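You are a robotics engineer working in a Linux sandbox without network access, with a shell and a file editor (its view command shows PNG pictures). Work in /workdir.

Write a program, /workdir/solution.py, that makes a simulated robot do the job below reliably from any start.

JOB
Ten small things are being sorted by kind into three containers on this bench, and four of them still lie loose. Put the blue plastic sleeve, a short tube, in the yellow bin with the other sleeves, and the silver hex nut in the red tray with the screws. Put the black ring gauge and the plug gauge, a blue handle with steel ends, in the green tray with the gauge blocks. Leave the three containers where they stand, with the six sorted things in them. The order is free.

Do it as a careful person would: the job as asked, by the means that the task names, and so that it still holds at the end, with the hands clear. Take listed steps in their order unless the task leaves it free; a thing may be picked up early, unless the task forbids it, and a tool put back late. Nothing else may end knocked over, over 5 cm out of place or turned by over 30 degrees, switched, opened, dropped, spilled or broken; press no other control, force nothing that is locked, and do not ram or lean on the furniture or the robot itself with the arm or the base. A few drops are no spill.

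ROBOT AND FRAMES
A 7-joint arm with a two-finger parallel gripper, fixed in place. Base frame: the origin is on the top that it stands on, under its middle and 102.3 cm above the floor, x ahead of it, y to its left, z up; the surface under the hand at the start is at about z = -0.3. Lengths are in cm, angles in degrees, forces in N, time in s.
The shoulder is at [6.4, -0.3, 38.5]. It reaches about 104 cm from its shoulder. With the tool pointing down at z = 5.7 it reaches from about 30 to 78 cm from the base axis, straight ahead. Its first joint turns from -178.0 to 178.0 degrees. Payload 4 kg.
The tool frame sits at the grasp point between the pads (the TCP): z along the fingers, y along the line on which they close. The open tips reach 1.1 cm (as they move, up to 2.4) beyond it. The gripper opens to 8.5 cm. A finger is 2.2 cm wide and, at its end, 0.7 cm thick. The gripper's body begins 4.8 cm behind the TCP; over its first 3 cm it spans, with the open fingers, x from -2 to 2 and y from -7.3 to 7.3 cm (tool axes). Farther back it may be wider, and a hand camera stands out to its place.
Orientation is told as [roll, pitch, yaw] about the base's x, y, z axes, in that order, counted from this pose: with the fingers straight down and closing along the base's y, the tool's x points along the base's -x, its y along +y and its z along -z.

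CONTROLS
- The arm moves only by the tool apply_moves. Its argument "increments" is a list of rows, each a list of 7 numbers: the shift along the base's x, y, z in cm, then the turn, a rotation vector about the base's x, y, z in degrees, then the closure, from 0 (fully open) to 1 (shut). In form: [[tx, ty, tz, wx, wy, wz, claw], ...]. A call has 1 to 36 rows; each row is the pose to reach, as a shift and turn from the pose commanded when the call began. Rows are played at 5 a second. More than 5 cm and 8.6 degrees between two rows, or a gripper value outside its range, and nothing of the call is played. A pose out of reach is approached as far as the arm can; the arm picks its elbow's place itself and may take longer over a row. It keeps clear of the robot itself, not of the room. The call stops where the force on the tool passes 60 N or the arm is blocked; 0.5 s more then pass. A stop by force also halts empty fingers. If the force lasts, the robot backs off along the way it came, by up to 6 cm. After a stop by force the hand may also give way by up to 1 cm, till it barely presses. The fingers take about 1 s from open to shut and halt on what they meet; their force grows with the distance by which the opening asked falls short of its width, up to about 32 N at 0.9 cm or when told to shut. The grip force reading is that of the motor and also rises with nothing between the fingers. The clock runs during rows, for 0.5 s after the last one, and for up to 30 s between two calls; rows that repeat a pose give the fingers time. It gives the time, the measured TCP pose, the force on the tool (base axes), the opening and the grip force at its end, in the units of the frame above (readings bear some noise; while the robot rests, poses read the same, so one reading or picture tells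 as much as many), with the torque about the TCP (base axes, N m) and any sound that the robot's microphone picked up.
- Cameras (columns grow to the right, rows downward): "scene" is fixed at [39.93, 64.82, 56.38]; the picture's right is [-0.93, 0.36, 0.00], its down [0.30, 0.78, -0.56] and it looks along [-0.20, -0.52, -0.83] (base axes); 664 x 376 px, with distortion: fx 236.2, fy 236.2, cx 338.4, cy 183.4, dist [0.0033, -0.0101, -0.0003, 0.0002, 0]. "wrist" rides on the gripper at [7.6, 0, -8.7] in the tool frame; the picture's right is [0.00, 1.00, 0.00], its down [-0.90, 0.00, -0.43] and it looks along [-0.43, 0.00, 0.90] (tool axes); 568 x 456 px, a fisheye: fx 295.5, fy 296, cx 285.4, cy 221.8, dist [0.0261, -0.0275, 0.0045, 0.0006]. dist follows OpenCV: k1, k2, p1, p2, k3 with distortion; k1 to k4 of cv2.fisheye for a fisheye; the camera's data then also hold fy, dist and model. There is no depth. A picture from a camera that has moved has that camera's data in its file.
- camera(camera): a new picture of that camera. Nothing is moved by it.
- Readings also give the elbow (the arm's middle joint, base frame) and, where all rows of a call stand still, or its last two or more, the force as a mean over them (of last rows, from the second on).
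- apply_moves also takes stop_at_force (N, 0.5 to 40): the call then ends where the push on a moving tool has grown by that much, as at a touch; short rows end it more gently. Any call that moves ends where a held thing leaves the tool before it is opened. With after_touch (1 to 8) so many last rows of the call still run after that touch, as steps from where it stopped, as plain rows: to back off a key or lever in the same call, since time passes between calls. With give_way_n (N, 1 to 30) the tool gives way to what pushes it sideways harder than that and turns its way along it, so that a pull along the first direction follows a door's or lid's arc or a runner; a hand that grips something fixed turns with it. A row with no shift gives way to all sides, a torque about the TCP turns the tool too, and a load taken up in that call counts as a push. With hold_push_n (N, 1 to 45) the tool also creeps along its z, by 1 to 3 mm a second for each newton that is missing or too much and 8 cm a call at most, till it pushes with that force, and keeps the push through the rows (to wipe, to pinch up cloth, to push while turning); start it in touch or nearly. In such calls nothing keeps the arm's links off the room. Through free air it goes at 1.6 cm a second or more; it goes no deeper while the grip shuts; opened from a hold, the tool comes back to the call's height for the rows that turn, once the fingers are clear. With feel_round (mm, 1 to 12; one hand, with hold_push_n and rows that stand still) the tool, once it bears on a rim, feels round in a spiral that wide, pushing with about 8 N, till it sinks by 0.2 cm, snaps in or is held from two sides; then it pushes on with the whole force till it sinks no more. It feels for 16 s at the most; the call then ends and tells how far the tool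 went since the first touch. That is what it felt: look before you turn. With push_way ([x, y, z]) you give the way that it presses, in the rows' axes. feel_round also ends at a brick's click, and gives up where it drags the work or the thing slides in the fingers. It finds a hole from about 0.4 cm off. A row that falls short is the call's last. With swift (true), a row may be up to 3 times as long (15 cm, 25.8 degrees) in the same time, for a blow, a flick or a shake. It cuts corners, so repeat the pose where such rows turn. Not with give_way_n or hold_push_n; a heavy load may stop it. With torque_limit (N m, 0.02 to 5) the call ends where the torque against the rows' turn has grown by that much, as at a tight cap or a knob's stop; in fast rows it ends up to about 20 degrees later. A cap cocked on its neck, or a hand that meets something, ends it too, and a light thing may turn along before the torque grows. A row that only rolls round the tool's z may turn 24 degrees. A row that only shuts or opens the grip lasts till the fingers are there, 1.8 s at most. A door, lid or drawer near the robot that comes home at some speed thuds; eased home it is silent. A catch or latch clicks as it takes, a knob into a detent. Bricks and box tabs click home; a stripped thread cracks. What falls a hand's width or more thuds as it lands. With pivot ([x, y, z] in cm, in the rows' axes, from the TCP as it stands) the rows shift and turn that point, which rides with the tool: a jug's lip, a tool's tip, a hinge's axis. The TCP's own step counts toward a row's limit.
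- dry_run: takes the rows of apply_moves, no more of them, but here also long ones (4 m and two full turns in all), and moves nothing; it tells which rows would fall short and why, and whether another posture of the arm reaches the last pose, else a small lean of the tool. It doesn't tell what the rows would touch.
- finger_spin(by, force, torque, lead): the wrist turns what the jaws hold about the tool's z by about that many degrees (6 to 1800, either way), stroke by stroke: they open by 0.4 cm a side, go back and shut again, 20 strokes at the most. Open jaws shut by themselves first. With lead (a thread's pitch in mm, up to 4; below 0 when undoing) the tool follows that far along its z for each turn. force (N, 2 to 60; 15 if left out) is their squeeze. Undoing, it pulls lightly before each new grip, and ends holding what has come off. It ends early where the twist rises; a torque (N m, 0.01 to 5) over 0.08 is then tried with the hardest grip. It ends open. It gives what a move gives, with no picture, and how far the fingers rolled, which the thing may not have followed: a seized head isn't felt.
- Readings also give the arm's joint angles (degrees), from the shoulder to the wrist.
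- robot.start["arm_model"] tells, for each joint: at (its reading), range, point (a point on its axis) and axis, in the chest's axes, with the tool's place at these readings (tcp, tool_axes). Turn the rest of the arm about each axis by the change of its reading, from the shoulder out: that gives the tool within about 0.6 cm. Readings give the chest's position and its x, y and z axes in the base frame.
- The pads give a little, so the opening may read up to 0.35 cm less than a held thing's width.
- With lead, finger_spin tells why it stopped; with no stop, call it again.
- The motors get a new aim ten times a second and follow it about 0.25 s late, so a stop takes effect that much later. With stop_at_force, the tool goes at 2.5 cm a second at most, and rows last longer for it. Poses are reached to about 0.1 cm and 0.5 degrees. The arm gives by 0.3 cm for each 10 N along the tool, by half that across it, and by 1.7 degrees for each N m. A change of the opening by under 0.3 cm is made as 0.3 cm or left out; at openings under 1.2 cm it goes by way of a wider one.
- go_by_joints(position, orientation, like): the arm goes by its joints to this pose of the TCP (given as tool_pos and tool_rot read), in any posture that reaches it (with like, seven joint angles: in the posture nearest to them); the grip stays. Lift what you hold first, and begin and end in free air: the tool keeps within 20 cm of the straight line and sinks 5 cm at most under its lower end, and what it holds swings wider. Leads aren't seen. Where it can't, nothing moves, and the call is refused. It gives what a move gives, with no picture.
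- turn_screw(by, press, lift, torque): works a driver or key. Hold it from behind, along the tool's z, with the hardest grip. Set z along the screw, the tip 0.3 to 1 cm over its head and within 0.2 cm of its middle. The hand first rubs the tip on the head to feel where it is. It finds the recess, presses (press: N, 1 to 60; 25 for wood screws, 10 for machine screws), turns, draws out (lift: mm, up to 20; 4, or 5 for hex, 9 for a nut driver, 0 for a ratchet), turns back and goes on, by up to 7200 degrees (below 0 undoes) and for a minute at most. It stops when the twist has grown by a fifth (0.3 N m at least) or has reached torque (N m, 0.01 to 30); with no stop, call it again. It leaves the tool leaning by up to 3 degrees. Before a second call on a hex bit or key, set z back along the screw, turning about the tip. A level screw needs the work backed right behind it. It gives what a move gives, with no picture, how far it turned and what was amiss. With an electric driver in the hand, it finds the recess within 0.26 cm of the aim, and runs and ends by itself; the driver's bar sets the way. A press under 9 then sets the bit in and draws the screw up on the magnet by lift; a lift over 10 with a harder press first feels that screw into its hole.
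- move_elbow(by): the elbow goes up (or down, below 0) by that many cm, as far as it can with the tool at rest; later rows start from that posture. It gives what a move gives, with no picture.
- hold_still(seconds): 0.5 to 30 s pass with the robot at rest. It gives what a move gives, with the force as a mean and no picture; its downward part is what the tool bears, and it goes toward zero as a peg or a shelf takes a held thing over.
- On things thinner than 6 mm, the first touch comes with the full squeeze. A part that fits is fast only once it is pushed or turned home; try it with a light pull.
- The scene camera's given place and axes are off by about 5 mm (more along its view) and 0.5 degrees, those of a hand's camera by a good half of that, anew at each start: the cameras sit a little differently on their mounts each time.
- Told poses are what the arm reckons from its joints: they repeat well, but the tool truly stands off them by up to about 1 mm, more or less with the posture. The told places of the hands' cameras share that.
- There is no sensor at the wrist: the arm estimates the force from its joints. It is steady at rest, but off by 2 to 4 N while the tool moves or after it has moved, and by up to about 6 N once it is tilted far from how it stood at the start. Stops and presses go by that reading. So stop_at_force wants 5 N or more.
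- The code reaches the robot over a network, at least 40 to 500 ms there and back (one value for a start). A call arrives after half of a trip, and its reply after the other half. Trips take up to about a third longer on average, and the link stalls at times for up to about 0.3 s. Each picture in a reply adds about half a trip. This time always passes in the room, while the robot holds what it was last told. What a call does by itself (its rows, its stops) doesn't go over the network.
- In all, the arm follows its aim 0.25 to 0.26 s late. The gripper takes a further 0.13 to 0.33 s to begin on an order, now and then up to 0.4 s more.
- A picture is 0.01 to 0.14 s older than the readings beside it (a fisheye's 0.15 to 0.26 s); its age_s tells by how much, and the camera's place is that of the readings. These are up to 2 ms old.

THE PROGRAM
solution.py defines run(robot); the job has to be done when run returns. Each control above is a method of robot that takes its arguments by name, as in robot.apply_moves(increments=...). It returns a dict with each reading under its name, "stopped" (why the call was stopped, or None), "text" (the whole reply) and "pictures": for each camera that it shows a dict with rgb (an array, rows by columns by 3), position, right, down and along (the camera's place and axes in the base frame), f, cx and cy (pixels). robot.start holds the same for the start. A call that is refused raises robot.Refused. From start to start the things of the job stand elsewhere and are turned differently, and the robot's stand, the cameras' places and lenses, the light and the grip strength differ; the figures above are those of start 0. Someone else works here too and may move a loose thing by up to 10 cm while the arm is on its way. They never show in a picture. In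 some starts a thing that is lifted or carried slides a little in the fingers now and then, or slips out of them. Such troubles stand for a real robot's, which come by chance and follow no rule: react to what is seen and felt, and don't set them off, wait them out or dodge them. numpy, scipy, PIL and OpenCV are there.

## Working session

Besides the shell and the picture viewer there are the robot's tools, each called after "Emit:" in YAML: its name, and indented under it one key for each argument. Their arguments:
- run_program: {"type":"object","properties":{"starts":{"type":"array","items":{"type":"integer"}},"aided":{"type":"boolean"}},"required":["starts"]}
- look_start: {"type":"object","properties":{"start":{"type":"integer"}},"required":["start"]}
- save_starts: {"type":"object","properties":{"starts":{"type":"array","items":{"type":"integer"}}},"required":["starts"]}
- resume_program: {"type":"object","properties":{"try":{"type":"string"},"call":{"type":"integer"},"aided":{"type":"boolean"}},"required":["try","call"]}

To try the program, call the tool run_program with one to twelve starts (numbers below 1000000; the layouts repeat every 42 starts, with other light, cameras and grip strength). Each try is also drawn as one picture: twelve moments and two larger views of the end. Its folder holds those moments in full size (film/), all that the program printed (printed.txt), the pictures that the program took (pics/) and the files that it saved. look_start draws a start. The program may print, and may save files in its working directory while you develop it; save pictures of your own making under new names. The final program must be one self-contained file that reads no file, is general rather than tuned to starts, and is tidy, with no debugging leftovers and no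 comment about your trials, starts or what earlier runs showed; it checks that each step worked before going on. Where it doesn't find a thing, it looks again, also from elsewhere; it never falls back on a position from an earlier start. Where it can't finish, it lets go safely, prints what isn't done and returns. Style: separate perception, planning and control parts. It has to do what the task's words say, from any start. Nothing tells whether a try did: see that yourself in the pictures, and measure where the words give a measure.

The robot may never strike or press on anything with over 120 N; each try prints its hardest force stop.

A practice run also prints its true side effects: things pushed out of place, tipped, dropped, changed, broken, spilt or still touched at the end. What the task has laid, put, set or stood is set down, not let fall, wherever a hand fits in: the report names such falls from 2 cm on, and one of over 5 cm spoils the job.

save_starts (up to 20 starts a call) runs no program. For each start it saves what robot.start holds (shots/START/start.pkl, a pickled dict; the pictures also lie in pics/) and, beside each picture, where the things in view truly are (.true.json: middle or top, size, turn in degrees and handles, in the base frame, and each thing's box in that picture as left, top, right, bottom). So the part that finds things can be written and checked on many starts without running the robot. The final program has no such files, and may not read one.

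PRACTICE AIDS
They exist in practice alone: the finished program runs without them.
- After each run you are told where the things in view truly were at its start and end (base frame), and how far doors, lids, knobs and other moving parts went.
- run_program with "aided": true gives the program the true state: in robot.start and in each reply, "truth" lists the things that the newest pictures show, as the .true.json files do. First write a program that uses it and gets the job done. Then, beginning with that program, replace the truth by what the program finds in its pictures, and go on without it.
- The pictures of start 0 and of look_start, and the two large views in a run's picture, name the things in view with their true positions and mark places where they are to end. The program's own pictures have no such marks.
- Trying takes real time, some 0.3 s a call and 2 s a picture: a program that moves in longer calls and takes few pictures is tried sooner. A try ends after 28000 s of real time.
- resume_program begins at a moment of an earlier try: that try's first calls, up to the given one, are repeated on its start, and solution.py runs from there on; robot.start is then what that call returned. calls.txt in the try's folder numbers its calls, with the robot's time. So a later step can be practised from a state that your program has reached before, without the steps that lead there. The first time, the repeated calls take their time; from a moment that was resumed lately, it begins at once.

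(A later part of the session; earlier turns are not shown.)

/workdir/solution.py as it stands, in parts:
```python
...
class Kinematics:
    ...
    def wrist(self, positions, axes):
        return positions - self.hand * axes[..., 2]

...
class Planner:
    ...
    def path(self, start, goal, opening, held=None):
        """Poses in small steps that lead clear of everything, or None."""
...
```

Emit:
run_program:
  starts: [30,31,32,33,34,35]

```text
start 30: the program ran to its end; ended at 229 s after 115 calls; force stops 0; side effects: none; picture: runs/016_start30/film.png
truly, at the start (base frame, cm): protective sleeve middle [27.4, 36.5, 2.6], turned -40.0 degrees; yellow parts bin top [42.3, 29.6, 0.3], turned -164.0 degrees; hex nut middle [31.3, -0.4, 0.7], turned 4.0 degrees; reject tray top [45.6, -0.2, 0.4], turned -174.0 degrees; ring gauge middle [60.9, 37.4, 0.9], turned -9.0 degrees; pass tray top [70.9, 25.7, 0.4], turned -174.0 degrees; plug gauge middle [75.4, 44.8, 0.9], turned -12.0 degrees; cap screw middle [51.4, -3.1, 2.6], turned -174.0 degrees; reject tray middle [45.6, -0.2, 1.1], turned -174.0 degrees; cap screw middle [50.1, 4.7, 1.4], turned -174.0 degrees; protective sleeve middle [44.3, 22.9, 3.0], turned -174.0 degrees
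truly, at the end (base frame, cm): protective sleeve middle [42.3, 29.5, 3.0], turned -107.0 degrees; yellow parts bin top [42.3, 29.6, 0.3], turned -164.0 degrees; hex nut middle [43.6, -0.5, 1.2], turned 5.0 degrees; reject tray top [45.6, -0.2, 0.4], turned -174.0 degrees; ring gauge middle [72.1, 24.0, 1.4], turned -139.0 degrees; pass tray top [70.9, 25.7, 0.4], turned -174.0 degrees; plug gauge middle [66.1, 25.6, 1.4], turned 59.0 degrees; reject tray middle [45.6, -0.2, 1.1], turned -174.0 degrees; cap screw middle [51.4, -3.1, 2.6], turned -174.0 degrees; cap screw middle [50.1, 4.7, 1.4], turned -174.0 degrees; protective sleeve middle [44.3, 22.9, 3.0], turned -174.0 degrees; parts bin middle [42.3, 29.6, 4.2], turned -164.0 degrees
truly, parts that move: spray bottle trigger turns from 0 (shut) to 20 (open) degrees: -0 at the start, -0 to -0 on the way, -0 at the end
The plug gauge: the move was stopped: stopped in row 10: the held thing left the tool; the commanded pose is now the measured one.

start 31: the program ran to its end; ended at 201 s after 105 calls; force stops 0; side effects: none; picture: runs/016_start31/film.png
truly, at the start (base frame, cm): protective sleeve middle [39.8, 4.9, 2.2], turned -103.0 degrees; yellow parts bin top [46.9, -9.8, -0.1], turned 143.0 degrees; hex nut middle [35.8, -1.2, 0.3], turned 64.0 degrees; reject tray top [24.9, -30.1, 0.0], turned 133.0 degrees; ring gauge middle [68.3, -16.0, 0.5], turned 178.0 degrees; pass tray top [60.8, -35.1, 0.0], turned 133.0 degrees; plug gauge middle [75.0, -50.6, 0.5], turned -93.0 degrees; spray bottle trigger middle [36.5, 16.3, 22.0], turned to -0.0 degrees (shut 0.0, open 20.0); protective sleeve middle [51.2, -4.2, 2.6], turned 133.0 degrees; parts bin middle [46.9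, -9.8, 3.8], turned 143.0 degrees; protective sleeve middle [42.7, -15.4, 2.6], turned 133.0 degrees; spray bottle middle [34.0, 19.0, 13.0], turned 133.0 degrees; pass tray middle [60.8, -35.1, 0.7], turned 133.0 degrees
truly, at the end (base frame, cm): protective sleeve middle [46.9, -10.0, 2.6], turned -93.0 degrees; yellow parts bin top [46.9, -9.8, -0.1], turned 143.0 degrees; hex nut middle [23.9, -28.1, 0.8], turned 72.0 degrees; reject tray top [24.9, -30.1, 0.0], turned 133.0 degrees; ring gauge middle [60.1, -37.3, 1.0], turned 88.0 degrees; pass tray top [60.8, -35.1, 0.0], turned 133.0 degrees; plug gauge middle [57.7, -31.7, 1.0], turned 8.0 degrees; cap screw middle [26.0, -36.5, 2.2], turned 133.0 degrees; cap screw middle [31.6, -30.9, 1.0], turned 133.0 degrees; reject tray middle [24.9, -30.1, 0.7], turned 133.0 degrees; protective sleeve middle [42.7, -15.4, 2.6], turned 133.0 degrees; parts bin middle [46.9, -9.8, 3.8], turned 143.0 degrees
truly, parts that move: spray bottle trigger turns from 0 (shut) to 20 (open) degrees: -0 at the start, -0 to -0 on the way, -0 at the end

start 32: the program ran to its end; ended at 267 s after 123 calls; force stops 0; side effects: none; picture: runs/016_start32/film.png
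truly, at the start (base frame, cm): protective sleeve middle [81.4, 19.9, 2.2], turned 153.0 degrees; yellow parts bin top [51.8, -0.7, 0.0], turned 50.0 degrees; hex nut middle [44.9, 27.7, 0.3], turned -135.0 degrees; reject tray top [32.5, 22.3, 0.1], turned 40.0 degrees; ring gauge middle [35.4, -31.2, 0.6], turned -176.0 degrees; pass tray top [25.9, -13.4, 0.1], turned 40.0 degrees; plug gauge middle [20.6, -47.5, 0.5], turned 144.0 degrees; gauge block middle [21.7, -20.8, 0.5], turned 40.0 degrees; pass tray middle [25.9, -13.4, 0.8], turned 40.0 degrees; gauge block middle [17.8, -16.2, 0.5], turned 40.0 degrees
truly, at the end (base frame, cm): protective sleeve middle [51.3, -2.8, 2.6], turned 43.0 degrees; yellow parts bin top [51.8, -0.7, 0.0], turned 50.0 degrees; hex nut middle [34.5, 24.3, 0.8], turned -145.0 degrees; reject tray top [32.5, 22.3, 0.1], turned 40.0 degrees; ring gauge middle [26.6, -15.1, 1.1], turned 154.0 degrees; pass tray top [25.9, -13.4, 0.1], turned 40.0 degrees; plug gauge middle [32.1, -10.3, 1.0], turned 164.0 degrees; cap screw middle [26.0, 21.4, 2.3], turned 40.0 degrees; cap screw middle [31.4, 15.6, 1.1], turned 40.0 degrees; reject tray middle [32.5, 22.3, 0.8], turned 40.0 degrees; protective sleeve middle [46.4, 3.8, 2.6], turned 40.0 degrees; parts bin middle [51.8, -0.7, 3.8], turned 50.0 degrees
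truly, parts that move: spray bottle trigger turns from 0 (shut) to 20 (open) degrees: -0 at the start, -0 to -0 on the way, -0 at the end

start 33: the program ran to its end; ended at 226 s after 109 calls; force stops 0; side effects: none; picture: runs/016_start33/film.png
truly, at the start (base frame, cm): protective sleeve middle [31.3, 15.1, 2.4], turned 143.0 degrees; yellow parts bin top [47.2, 14.0, 0.2], turned -173.0 degrees; hex nut middle [14.7, -22.4, 0.5], turned -9.0 degrees; reject tray top [45.5, -15.9, 0.3], turned 177.0 degrees; ring gauge middle [68.1, 22.1, 0.8], turned -20.0 degrees; pass tray top [74.7, 5.5, 0.3], turned 177.0 degrees; plug gauge middle [94.1, 26.5, 0.7], turned -132.0 degrees; cap screw middle [50.8, -19.7, 2.5], turned 177.0 degrees; cap screw middle [50.8, -11.8, 1.2], turned 177.0 degrees; reject tray middle [45.5, -15.9, 1.0], turned 177.0 degrees; protective sleeve middle [48.0, 7.1, 2.8], turned 177.0 degrees
truly, at the end (base frame, cm): protective sleeve middle [46.2, 13.9, 2.8], turned 163.0 degrees; yellow parts bin top [47.2, 14.0, 0.2], turned -173.0 degrees; hex nut middle [43.4, -15.8, 1.0], turned 61.0 degrees; reject tray top [45.5, -15.9, 0.3], turned 177.0 degrees; ring gauge middle [76.0, 7.5, 1.3], turned 10.0 degrees; pass tray top [74.8, 5.5, 0.3], turned 177.0 degrees; plug gauge middle [69.4, 6.4, 1.2], turned 123.0 degrees; reject tray middle [45.5, -15.9, 1.0], turned 177.0 degrees; cap screw middle [50.8, -19.7, 2.5], turned 177.0 degrees; cap screw middle [50.8, -11.8, 1.2], turned 177.0 degrees; protective sleeve middle [48.0, 7.1, 2.8], turned 177.0 degrees; parts bin middle [47.2, 14.0, 4.0], turned -173.0 degrees
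truly, parts that move: spray bottle trigger turns from 0 (shut) to 20 (open) degrees: -0 at the start, -0 to -0 on the way, -0 at the end

start 34: the program ran to its end; ended at 205 s after 101 calls; force stops 0; side effects: none; picture: runs/016_start34/film.png
truly, at the start (base frame, cm): protective sleeve middle [37.2, -13.5, 2.3], turned -49.0 degrees; yellow parts bin top [54.9, -16.6, 0.0], turned 149.0 degrees; hex nut middle [46.8, -30.9, 0.4], turned -160.0 degrees; reject tray top [35.0, -39.1, 0.1], turned 139.0 degrees; ring gauge middle [79.0, -27.2, 0.6], turned 156.0 degrees; pass tray top [71.2, -40.4, 0.1], turned 139.0 degrees; plug gauge middle [88.1, -27.0, 0.6], turned -127.0 degrees; spray bottle trigger middle [41.7, 8.3, 22.2], turned to -0.0 degrees (shut 0.0, open 20.0); spray bottle middle [38.9, 10.8, 13.1], turned 139.0 degrees; protective sleeve middle [58.5, -10.6, 2.7], turned 139.0 degrees; parts bin middle [54.9, -16.6, 3.9], turned 149.0 degrees; protective sleeve middle [51.2, -22.6, 2.7], turned 139.0 degrees
truly, at the end (base frame, cm): protective sleeve middle [55.0, -16.6, 2.7], turned -112.0 degrees; yellow parts bin top [54.9, -16.6, 0.0], turned 149.0 degrees; hex nut middle [34.2, -38.5, 0.9], turned -104.0 degrees; reject tray top [35.0, -39.1, 0.1], turned 139.0 degrees; ring gauge middle [67.4, -35.8, 1.1], turned 146.0 degrees; pass tray top [71.2, -40.4, 0.1], turned 139.0 degrees; plug gauge middle [72.7, -42.4, 1.1], turned -115.0 degrees; reject tray middle [35.0, -39.1, 0.8], turned 139.0 degrees; cap screw middle [36.8, -45.4, 2.3], turned 139.0 degrees; cap screw middle [41.7, -39.2, 1.1], turned 139.0 degrees; protective sleeve middle [51.2, -22.6, 2.7], turned 139.0 degrees; parts bin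 middle [54.9, -16.6, 3.9], turned 149.0 degrees
truly, parts that move: spray bottle trigger turns from 0 (shut) to 20 (open) degrees: -0 at the start, -0 to -0 on the way, -0 at the end

start 35: the program ran to its end; ended at 254 s after 129 calls; force stops 0; side effects: none; picture: runs/016_start35/film.png
truly, at the start (base frame, cm): protective sleeve middle [19.7, -19.0, 2.5], turned -126.0 degrees; yellow parts bin top [59.8, -19.4, 0.3], turned 147.0 degrees; hex nut middle [40.1, -8.3, 0.6], turned 113.0 degrees; reject tray top [39.4, -41.4, 0.4], turned 137.0 degrees; ring gauge middle [83.2, -19.6, 0.9], turned -139.0 degrees; pass tray top [75.5, -43.7, 0.4], turned 137.0 degrees; plug gauge middle [93.5, -36.0, 0.8], turned -102.0 degrees; cap screw middle [41.0, -47.7, 2.6], turned 137.0 degrees; reject tray middle [39.4, -41.4, 1.1], turned 137.0 degrees; cap screw middle [46.1, -41.6, 1.4], turned 137.0 degrees
truly, at the end (base frame, cm): protective sleeve middle [58.9, -19.2, 2.9], turned -156.0 degrees; yellow parts bin top [59.8, -19.4, 0.3], turned 147.0 degrees; hex nut middle [39.3, -39.9, 1.1], turned 83.0 degrees; reject tray top [39.4, -41.4, 0.4], turned 137.0 degrees; ring gauge middle [69.1, -40.4, 1.4], turned -139.0 degrees; pass tray top [75.5, -43.7, 0.4], turned 137.0 degrees; plug gauge middle [74.1, -42.6, 1.3], turned -97.0 degrees; reject tray middle [39.4, -41.4, 1.1], turned 137.0 degrees; cap screw middle [41.0, -47.7, 2.6], turned 137.0 degrees; cap screw middle [46.1, -41.6, 1.4], turned 137.0 degrees; protective sleeve middle [56.0, -25.3, 2.9], turned 137.0 degrees; parts bin middle [59.8, -19.4, 4.1], turned 147.0 degrees
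truly, parts that move: spray bottle trigger turns from 0 (shut) to 20 (open) degrees: -0 at the start, -0 to -0 on the way, -0 at the end
The plug gauge: the fingers shut to 0.9 cm, not to its width.
The plug gauge: the fingers shut to 0.8 cm, not to its width.
```

Emit:
run_program:
  starts: [36,37,38,39,40,41]

```text
start 36: the program ran to its end; ended at 243 s after 133 calls; force stops 0; side effects: none; picture: runs/017_start36/film.png
truly, at the start (base frame, cm): protective sleeve middle [59.3, 34.4, 2.4], turned 118.0 degrees; yellow parts bin top [49.1, -2.6, 0.1], turned 52.0 degrees; hex nut middle [64.4, 29.6, 0.5], turned 12.0 degrees; reject tray top [29.1, 19.7, 0.2], turned 42.0 degrees; ring gauge middle [47.4, -23.9, 0.7], turned -57.0 degrees; pass tray top [23.6, -16.1, 0.2], turned 42.0 degrees; plug gauge middle [29.3, -36.1, 0.7], turned -78.0 degrees; protective sleeve middle [54.6, -6.9, 2.8], turned 42.0 degrees; parts bin middle [49.1, -2.6, 4.0], turned 52.0 degrees; spray bottle trigger middle [75.4, 7.5, 22.2], turned to -0.0 degrees (shut 0.0, open 20.0); protective sleeve middle [43.6, 1.7, 2.8], turned 42.0 degrees
truly, at the end (base frame, cm): protective sleeve middle [49.1, -2.5, 2.8], turned 5.0 degrees; yellow parts bin top [49.1, -2.6, 0.1], turned 52.0 degrees; hex nut middle [33.0, 23.1, 1.0], turned -90.0 degrees; reject tray top [29.1, 19.7, 0.2], turned 42.0 degrees; ring gauge middle [23.5, -17.5, 1.2], turned -115.0 degrees; pass tray top [23.6, -16.1, 0.2], turned 42.0 degrees; plug gauge middle [28.3, -12.4, 1.2], turned -18.0 degrees; cap screw middle [22.7, 18.7, 2.4], turned 42.0 degrees; cap screw middle [28.3, 13.1, 1.2], turned 42.0 degrees; reject tray middle [29.1, 19.7, 0.9], turned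 42.0 degrees; protective sleeve middle [43.6, 1.7, 2.8], turned 42.0 degrees; parts bin middle [49.1, -2.6, 4.0], turned 52.0 degrees
truly, parts that move: spray bottle trigger turns from 0 (shut) to 20 (open) degrees: -0 at the start, -0 to -0 on the way, -0 at the end
The hex nut: the fingers shut to 1.6 cm, not to its width.
The ring gauge: the move was stopped: stopped in row 6: the held thing left the tool; the commanded pose is now the measured one.
The ring gauge: it didn't come up with the hand.

start 37: the program ran to its end; ended at 239 s after 107 calls; force stops 0; side effects: none; picture: runs/017_start37/film.png
truly, at the start (base frame, cm): protective sleeve middle [18.9, 20.8, 2.2], turned -2.0 degrees; yellow parts bin top [46.0, -4.0, -0.1], turned 142.0 degrees; hex nut middle [37.0, 11.8, 0.3], turned -66.0 degrees; reject tray top [23.7, -24.1, 0.0], turned 132.0 degrees; ring gauge middle [65.8, -6.8, 0.5], turned -86.0 degrees; pass tray top [59.6, -29.5, 0.0], turned 132.0 degrees; plug gauge middle [79.7, -21.7, 0.5], turned 29.0 degrees; cap screw middle [24.8, -30.5, 2.2], turned 132.0 degrees; cap screw middle [30.4, -24.9, 1.0], turned 132.0 degrees; reject tray middle [23.7, -24.1, 0.7], turned 132.0 degrees; gauge block middle [62.7, -37.5, 0.5], turned 132.0 degrees; pass tray middle [59.6, -29.5, 0.7], turned 132.0 degrees; protective sleeve middle [41.7, -9.5, 2.6], turned 132.0 degrees; gauge block middle [67.1, -33.4, 0.5], turned 132.0 degrees
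truly, at the end (base frame, cm): protective sleeve middle [43.8, -3.7, 2.6], turned -137.0 degrees; yellow parts bin top [46.0, -4.0, -0.1], turned 142.0 degrees; hex nut middle [23.7, -22.7, 0.8], turned -107.0 degrees; reject tray top [23.7, -24.1, 0.0], turned 132.0 degrees; ring gauge middle [61.8, -29.0, 1.0], turned -67.0 degrees; pass tray top [59.6, -29.5, 0.0], turned 132.0 degrees; plug gauge middle [56.3, -26.3, 1.0], turned -102.0 degrees; cap screw middle [24.8, -30.5, 2.2], turned 132.0 degrees; cap screw middle [30.4, -24.9, 1.0], turned 132.0 degrees; reject tray middle [23.7, -24.1, 0.7], turned 132.0 degrees; protective sleeve middle [41.7, -9.5, 2.6], turned 132.0 degrees; parts bin middle [46.0, -4.0, 3.8], turned 142.0 degrees
truly, parts that move: spray bottle trigger turns from 0 (shut) to 20 (open) degrees: -0 at the start, -0 to -0 on the way, -0 at the end

start 38: the program ran to its end; ended at 234 s after 109 calls; force stops 0; side effects: none; picture: runs/017_start38/film.png
truly, at the start (base frame, cm): protective sleeve middle [31.3, 3.0, 2.4], turned 153.0 degrees; yellow parts bin top [56.4, -5.8, 0.2], turned 149.0 degrees; hex nut middle [41.1, -16.8, 0.5], turned -163.0 degrees; reject tray top [36.8, -28.5, 0.3], turned 139.0 degrees; ring gauge middle [77.1, -3.2, 0.8], turned -54.0 degrees; pass tray top [73.1, -29.4, 0.3], turned 139.0 degrees; plug gauge middle [84.6, -18.5, 0.7], turned 29.0 degrees; spray bottle trigger middle [42.9, 19.0, 22.3], turned to -0.0 degrees (shut 0.0, open 20.0); spray bottle middle [40.1, 21.4, 13.3], turned 139.0 degrees; protective sleeve middle [60.0, 0.2, 2.8], turned 139.0 degrees; parts bin middle [56.4, -5.8, 4.0], turned 149.0 degrees; protective sleeve middle [52.8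, -11.8, 2.8], turned 139.0 degrees
truly, at the end (base frame, cm): protective sleeve middle [55.6, -5.3, 2.8], turned 63.0 degrees; yellow parts bin top [56.4, -5.8, 0.2], turned 149.0 degrees; hex nut middle [35.9, -27.7, 1.0], turned 132.0 degrees; reject tray top [36.8, -28.5, 0.3], turned 139.0 degrees; ring gauge middle [72.7, -31.4, 1.3], turned -143.0 degrees; pass tray top [73.1, -29.4, 0.3], turned 139.0 degrees; plug gauge middle [69.7, -26.1, 1.2], turned 10.0 degrees; reject tray middle [36.8, -28.5, 1.0], turned 139.0 degrees; cap screw middle [38.7, -34.8, 2.5], turned 139.0 degrees; cap screw middle [43.5, -28.5, 1.3], turned 139.0 degrees; protective sleeve middle [52.8, -11.8, 2.8], turned 139.0 degrees; parts bin middle [56.4, -5.8, 4.0], turned 149.0 degrees
truly, parts that move: spray bottle trigger turns from 0 (shut) to 20 (open) degrees: -0 at the start, -0 to -0 on the way, -0 at the end
The plug gauge: it didn't come up with the hand.

start 39: the program ran to its end; ended at 273 s after 140 calls; force stops 0; side effects: none; picture: runs/017_start39/film.png
truly, at the start (base frame, cm): protective sleeve middle [40.9, 61.6, 2.0], turned 148.0 degrees; yellow parts bin top [37.6, 33.2, -0.2], turned 97.0 degrees; hex nut middle [28.8, 59.8, 0.1], turned -113.0 degrees; reject tray top [7.6, 34.6, -0.1], turned 87.0 degrees; ring gauge middle [49.3, 17.6, 0.4], turned -152.0 degrees; pass tray top [29.2, 5.5, -0.1], turned 87.0 degrees; plug gauge middle [48.6, -10.1, 0.3], turned 51.0 degrees; protective sleeve middle [44.5, 34.0, 2.4], turned 87.0 degrees; parts bin middle [37.6, 33.2, 3.6], turned 97.0 degrees; spray bottle trigger middle [48.9, 59.0, 21.9], turned to -0.0 degrees (shut 0.0, open 20.0); protective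 sleeve middle [30.6, 32.3, 2.4], turned 87.0 degrees; pass tray middle [29.2, 5.5, 0.6], turned 87.0 degrees
truly, at the end (base frame, cm): protective sleeve middle [37.8, 32.2, 2.4], turned 129.0 degrees; yellow parts bin top [37.6, 33.2, -0.2], turned 97.0 degrees; hex nut middle [9.8, 38.7, 0.6], turned -146.0 degrees; reject tray top [7.6, 34.6, -0.1], turned 87.0 degrees; ring gauge middle [31.2, 3.5, 0.9], turned 167.0 degrees; pass tray top [29.2, 5.5, -0.1], turned 87.0 degrees; plug gauge middle [31.3, 9.9, 0.8], turned 32.0 degrees; cap screw middle [11.8, 29.3, 0.8], turned 87.0 degrees; cap screw middle [3.9, 29.3, 2.1], turned 87.0 degrees; reject tray middle [7.6, 34.6, 0.6], turned 87.0 degrees; protective sleeve middle [30.6, 32.3, 2.4], turned 87.0 degrees; parts bin middle [37.6, 33.2, 3.6], turned 97.0 degrees
truly, parts that move: spray bottle trigger turns from 0 (shut) to 20 (open) degrees: -0 at the start, -0 to -0 on the way, -0 at the end
The hex nut: it no longer lies where it was seen.
The hex nut: it didn't come up with the hand.
The hex nut: the move was stopped: stopped in row 7: the held thing left the tool; the commanded pose is now the measured one.
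The plug gauge: the move was stopped: stopped in row 7: the held thing left the tool; the commanded pose is now the measured one.
The ring gauge: it didn't come up with the hand.

start 40: the program ran to its end; ended at 233 s after 114 calls; force stops 0; side effects: none; picture: runs/017_start40/film.png
truly, at the start (base frame, cm): protective sleeve middle [20.6, 20.3, 2.6], turned 113.0 degrees; yellow parts bin top [57.8, 33.7, 0.3], turned -171.0 degrees; hex nut middle [23.4, 36.7, 0.7], turned -32.0 degrees; reject tray top [57.4, 3.7, 0.4], turned 179.0 degrees; ring gauge middle [89.7, 48.9, 0.9], turned 96.0 degrees; pass tray top [85.7, 26.3, 0.4], turned 179.0 degrees; plug gauge middle [83.4, 43.1, 0.9], turned -86.0 degrees; cap screw middle [62.9, 0.2, 2.6], turned 179.0 degrees; reject tray middle [57.4, 3.7, 1.1], turned 179.0 degrees; cap screw middle [62.6, 8.1, 1.4], turned 179.0 degrees
truly, at the end (base frame, cm): protective sleeve middle [57.0, 33.5, 3.0], turned 22.0 degrees; yellow parts bin top [57.8, 33.7, 0.3], turned -171.0 degrees; hex nut middle [56.5, 3.9, 1.2], turned 57.0 degrees; reject tray top [57.4, 3.7, 0.4], turned 179.0 degrees; ring gauge middle [85.0, 29.4, 1.4], turned 136.0 degrees; pass tray top [85.7, 26.3, 0.4], turned 179.0 degrees; plug gauge middle [82.2, 23.5, 1.4], turned -170.0 degrees; cap screw middle [62.9, 0.2, 2.6], turned 179.0 degrees; reject tray middle [57.4, 3.7, 1.1], turned 179.0 degrees; cap screw middle [62.6, 8.1, 1.4], turned 179.0 degrees; protective sleeve middle [58.9, 26.8, 3.0], turned 179.0 degrees; parts bin middle [57.8, 33.7, 4.2], turned -171.0 degrees
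truly, parts that move: spray bottle trigger turns from 0 (shut) to 20 (open) degrees: -0 at the start, -0 to -0 on the way, -0 at the end

start 41: the program ran to its end; ended at 291 s after 128 calls; force stops 0; side effects: none; picture: runs/017_start41/film.png
truly, at the start (base frame, cm): protective sleeve middle [65.1, 16.9, 2.0], turned 45.0 degrees; yellow parts bin top [51.1, -0.8, -0.2], turned 56.0 degrees; hex nut middle [62.9, 44.4, 0.1], turned 4.0 degrees; reject tray top [29.5, 20.0, -0.1], turned 46.0 degrees; ring gauge middle [48.1, -17.9, 0.4], turned 124.0 degrees; pass tray top [26.7, -16.1, -0.1], turned 46.0 degrees; plug gauge middle [38.9, -27.8, 0.3], turned 35.0 degrees; reject tray middle [29.5, 20.0, 0.6], turned 46.0 degrees; cap screw middle [23.2, 18.5, 2.1], turned 46.0 degrees; cap screw middle [29.2, 13.3, 0.9], turned 46.0 degrees; protective sleeve middle [45.3, 3.1, 2.4], turned 46.0 degrees
truly, at the end (base frame, cm): protective sleeve middle [51.0, -0.5, 2.4], turned 23.0 degrees; yellow parts bin top [51.1, -0.8, -0.2], turned 56.0 degrees; hex nut middle [30.3, 21.1, 0.6], turned 115.0 degrees; reject tray top [29.5, 20.0, -0.1], turned 46.0 degrees; ring gauge middle [27.7, -17.9, 0.9], turned 104.0 degrees; pass tray top [26.7, -16.1, -0.1], turned 46.0 degrees; plug gauge middle [30.9, -12.4, 0.8], turned -5.0 degrees; cap screw middle [23.2, 18.5, 2.1], turned 46.0 degrees; cap screw middle [29.2, 13.3, 0.9], turned 46.0 degrees; reject tray middle [29.5, 20.0, 0.6], turned 46.0 degrees; protective sleeve middle [45.3, 3.1, 2.4], turned 46.0 degrees; parts bin middle [51.1, -0.8, 3.6], turned 56.0 degrees
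truly, parts that move: spray bottle trigger turns from 0 (shut) to 20 (open) degrees: -0 at the start, -0 to -0 on the way, -0 at the end
```

```bash
ls /workdir/runs/016_start35/film
```

```text
00_0s.png
01_19s.png
02_42s.png
03_54s.png
04_76s.png
05_95s.png
06_115s.png
07_143s.png
08_169s.png
09_190s.png
10_225s.png
11_254s.png
```

```bash
cd /workdir/dev && cat > ends.py <<'EOF'
import cv2,glob,os,sys,numpy as np
rows=[]
for D in sorted(sum((glob.glob('../runs/'+p+'*') for p in sys.argv[1:]),[])):
    fs=sorted(glob.glob(D+'/pics/*wrist.png'),key=lambda f:int(os.path.basename(f).split('_')[0]))[-3:]
    im=np.hstack([cv2.resize(cv2.imread(f)[130:410,144:424],(160,160),interpolation=cv2.INTER_AREA) for f in fs])
    cv2.putText(im,D.split('start')[1],(3,16),0,.6,(255,255,255),2); rows.append(np.pad(im,((0,4),(0,8),(0,0))))
while len(rows)%3: rows.append(rows[0]*0)
cv2.imwrite('m1.png',np.vstack([np.hstack(rows[k:k+3]) for k in range(0,len(rows),3)]))
EOF
python ends.py 016 017; cp ../solution.py good_017.py
```

```text
(no output)
```

View /workdir/dev/m1.png

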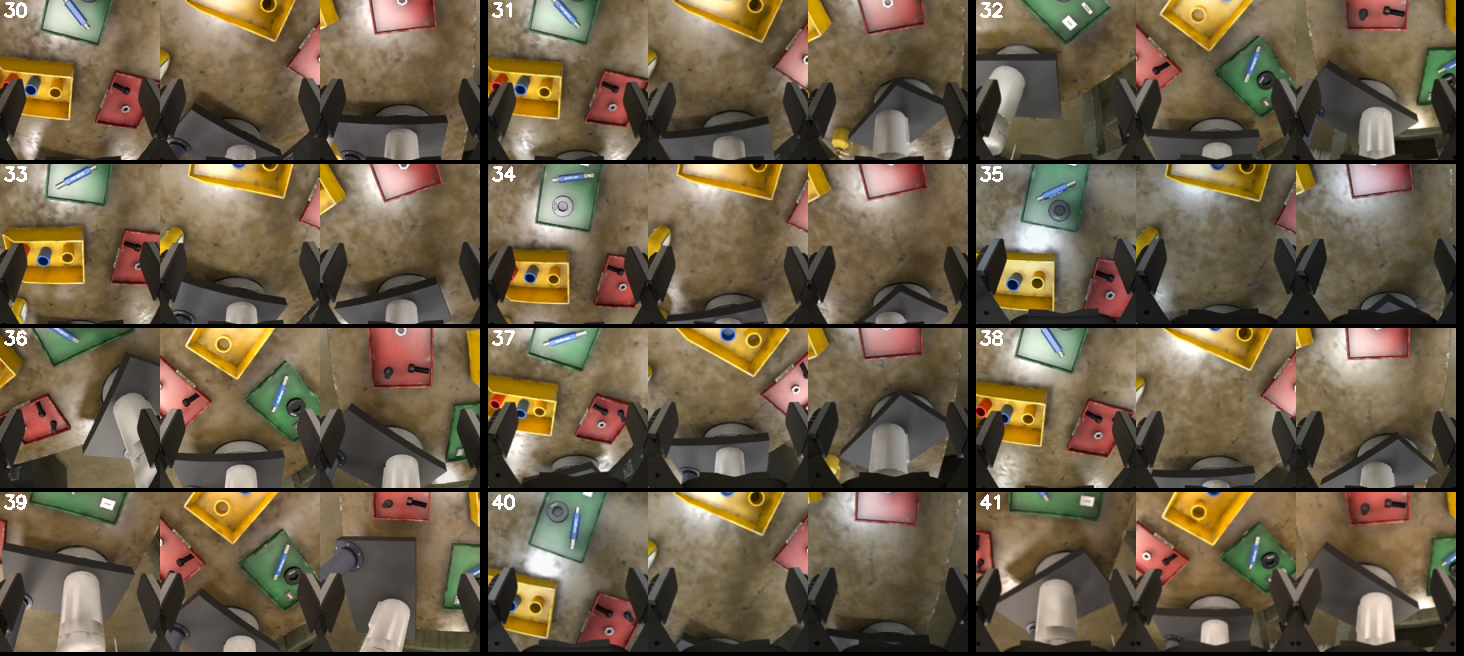

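```bash
cd /workdir/dev && sed -i 's/\[130:410,144:424\]/[0:250,159:409]/' ends.py && python ends.py 016 017
```

```text
(no output)
```

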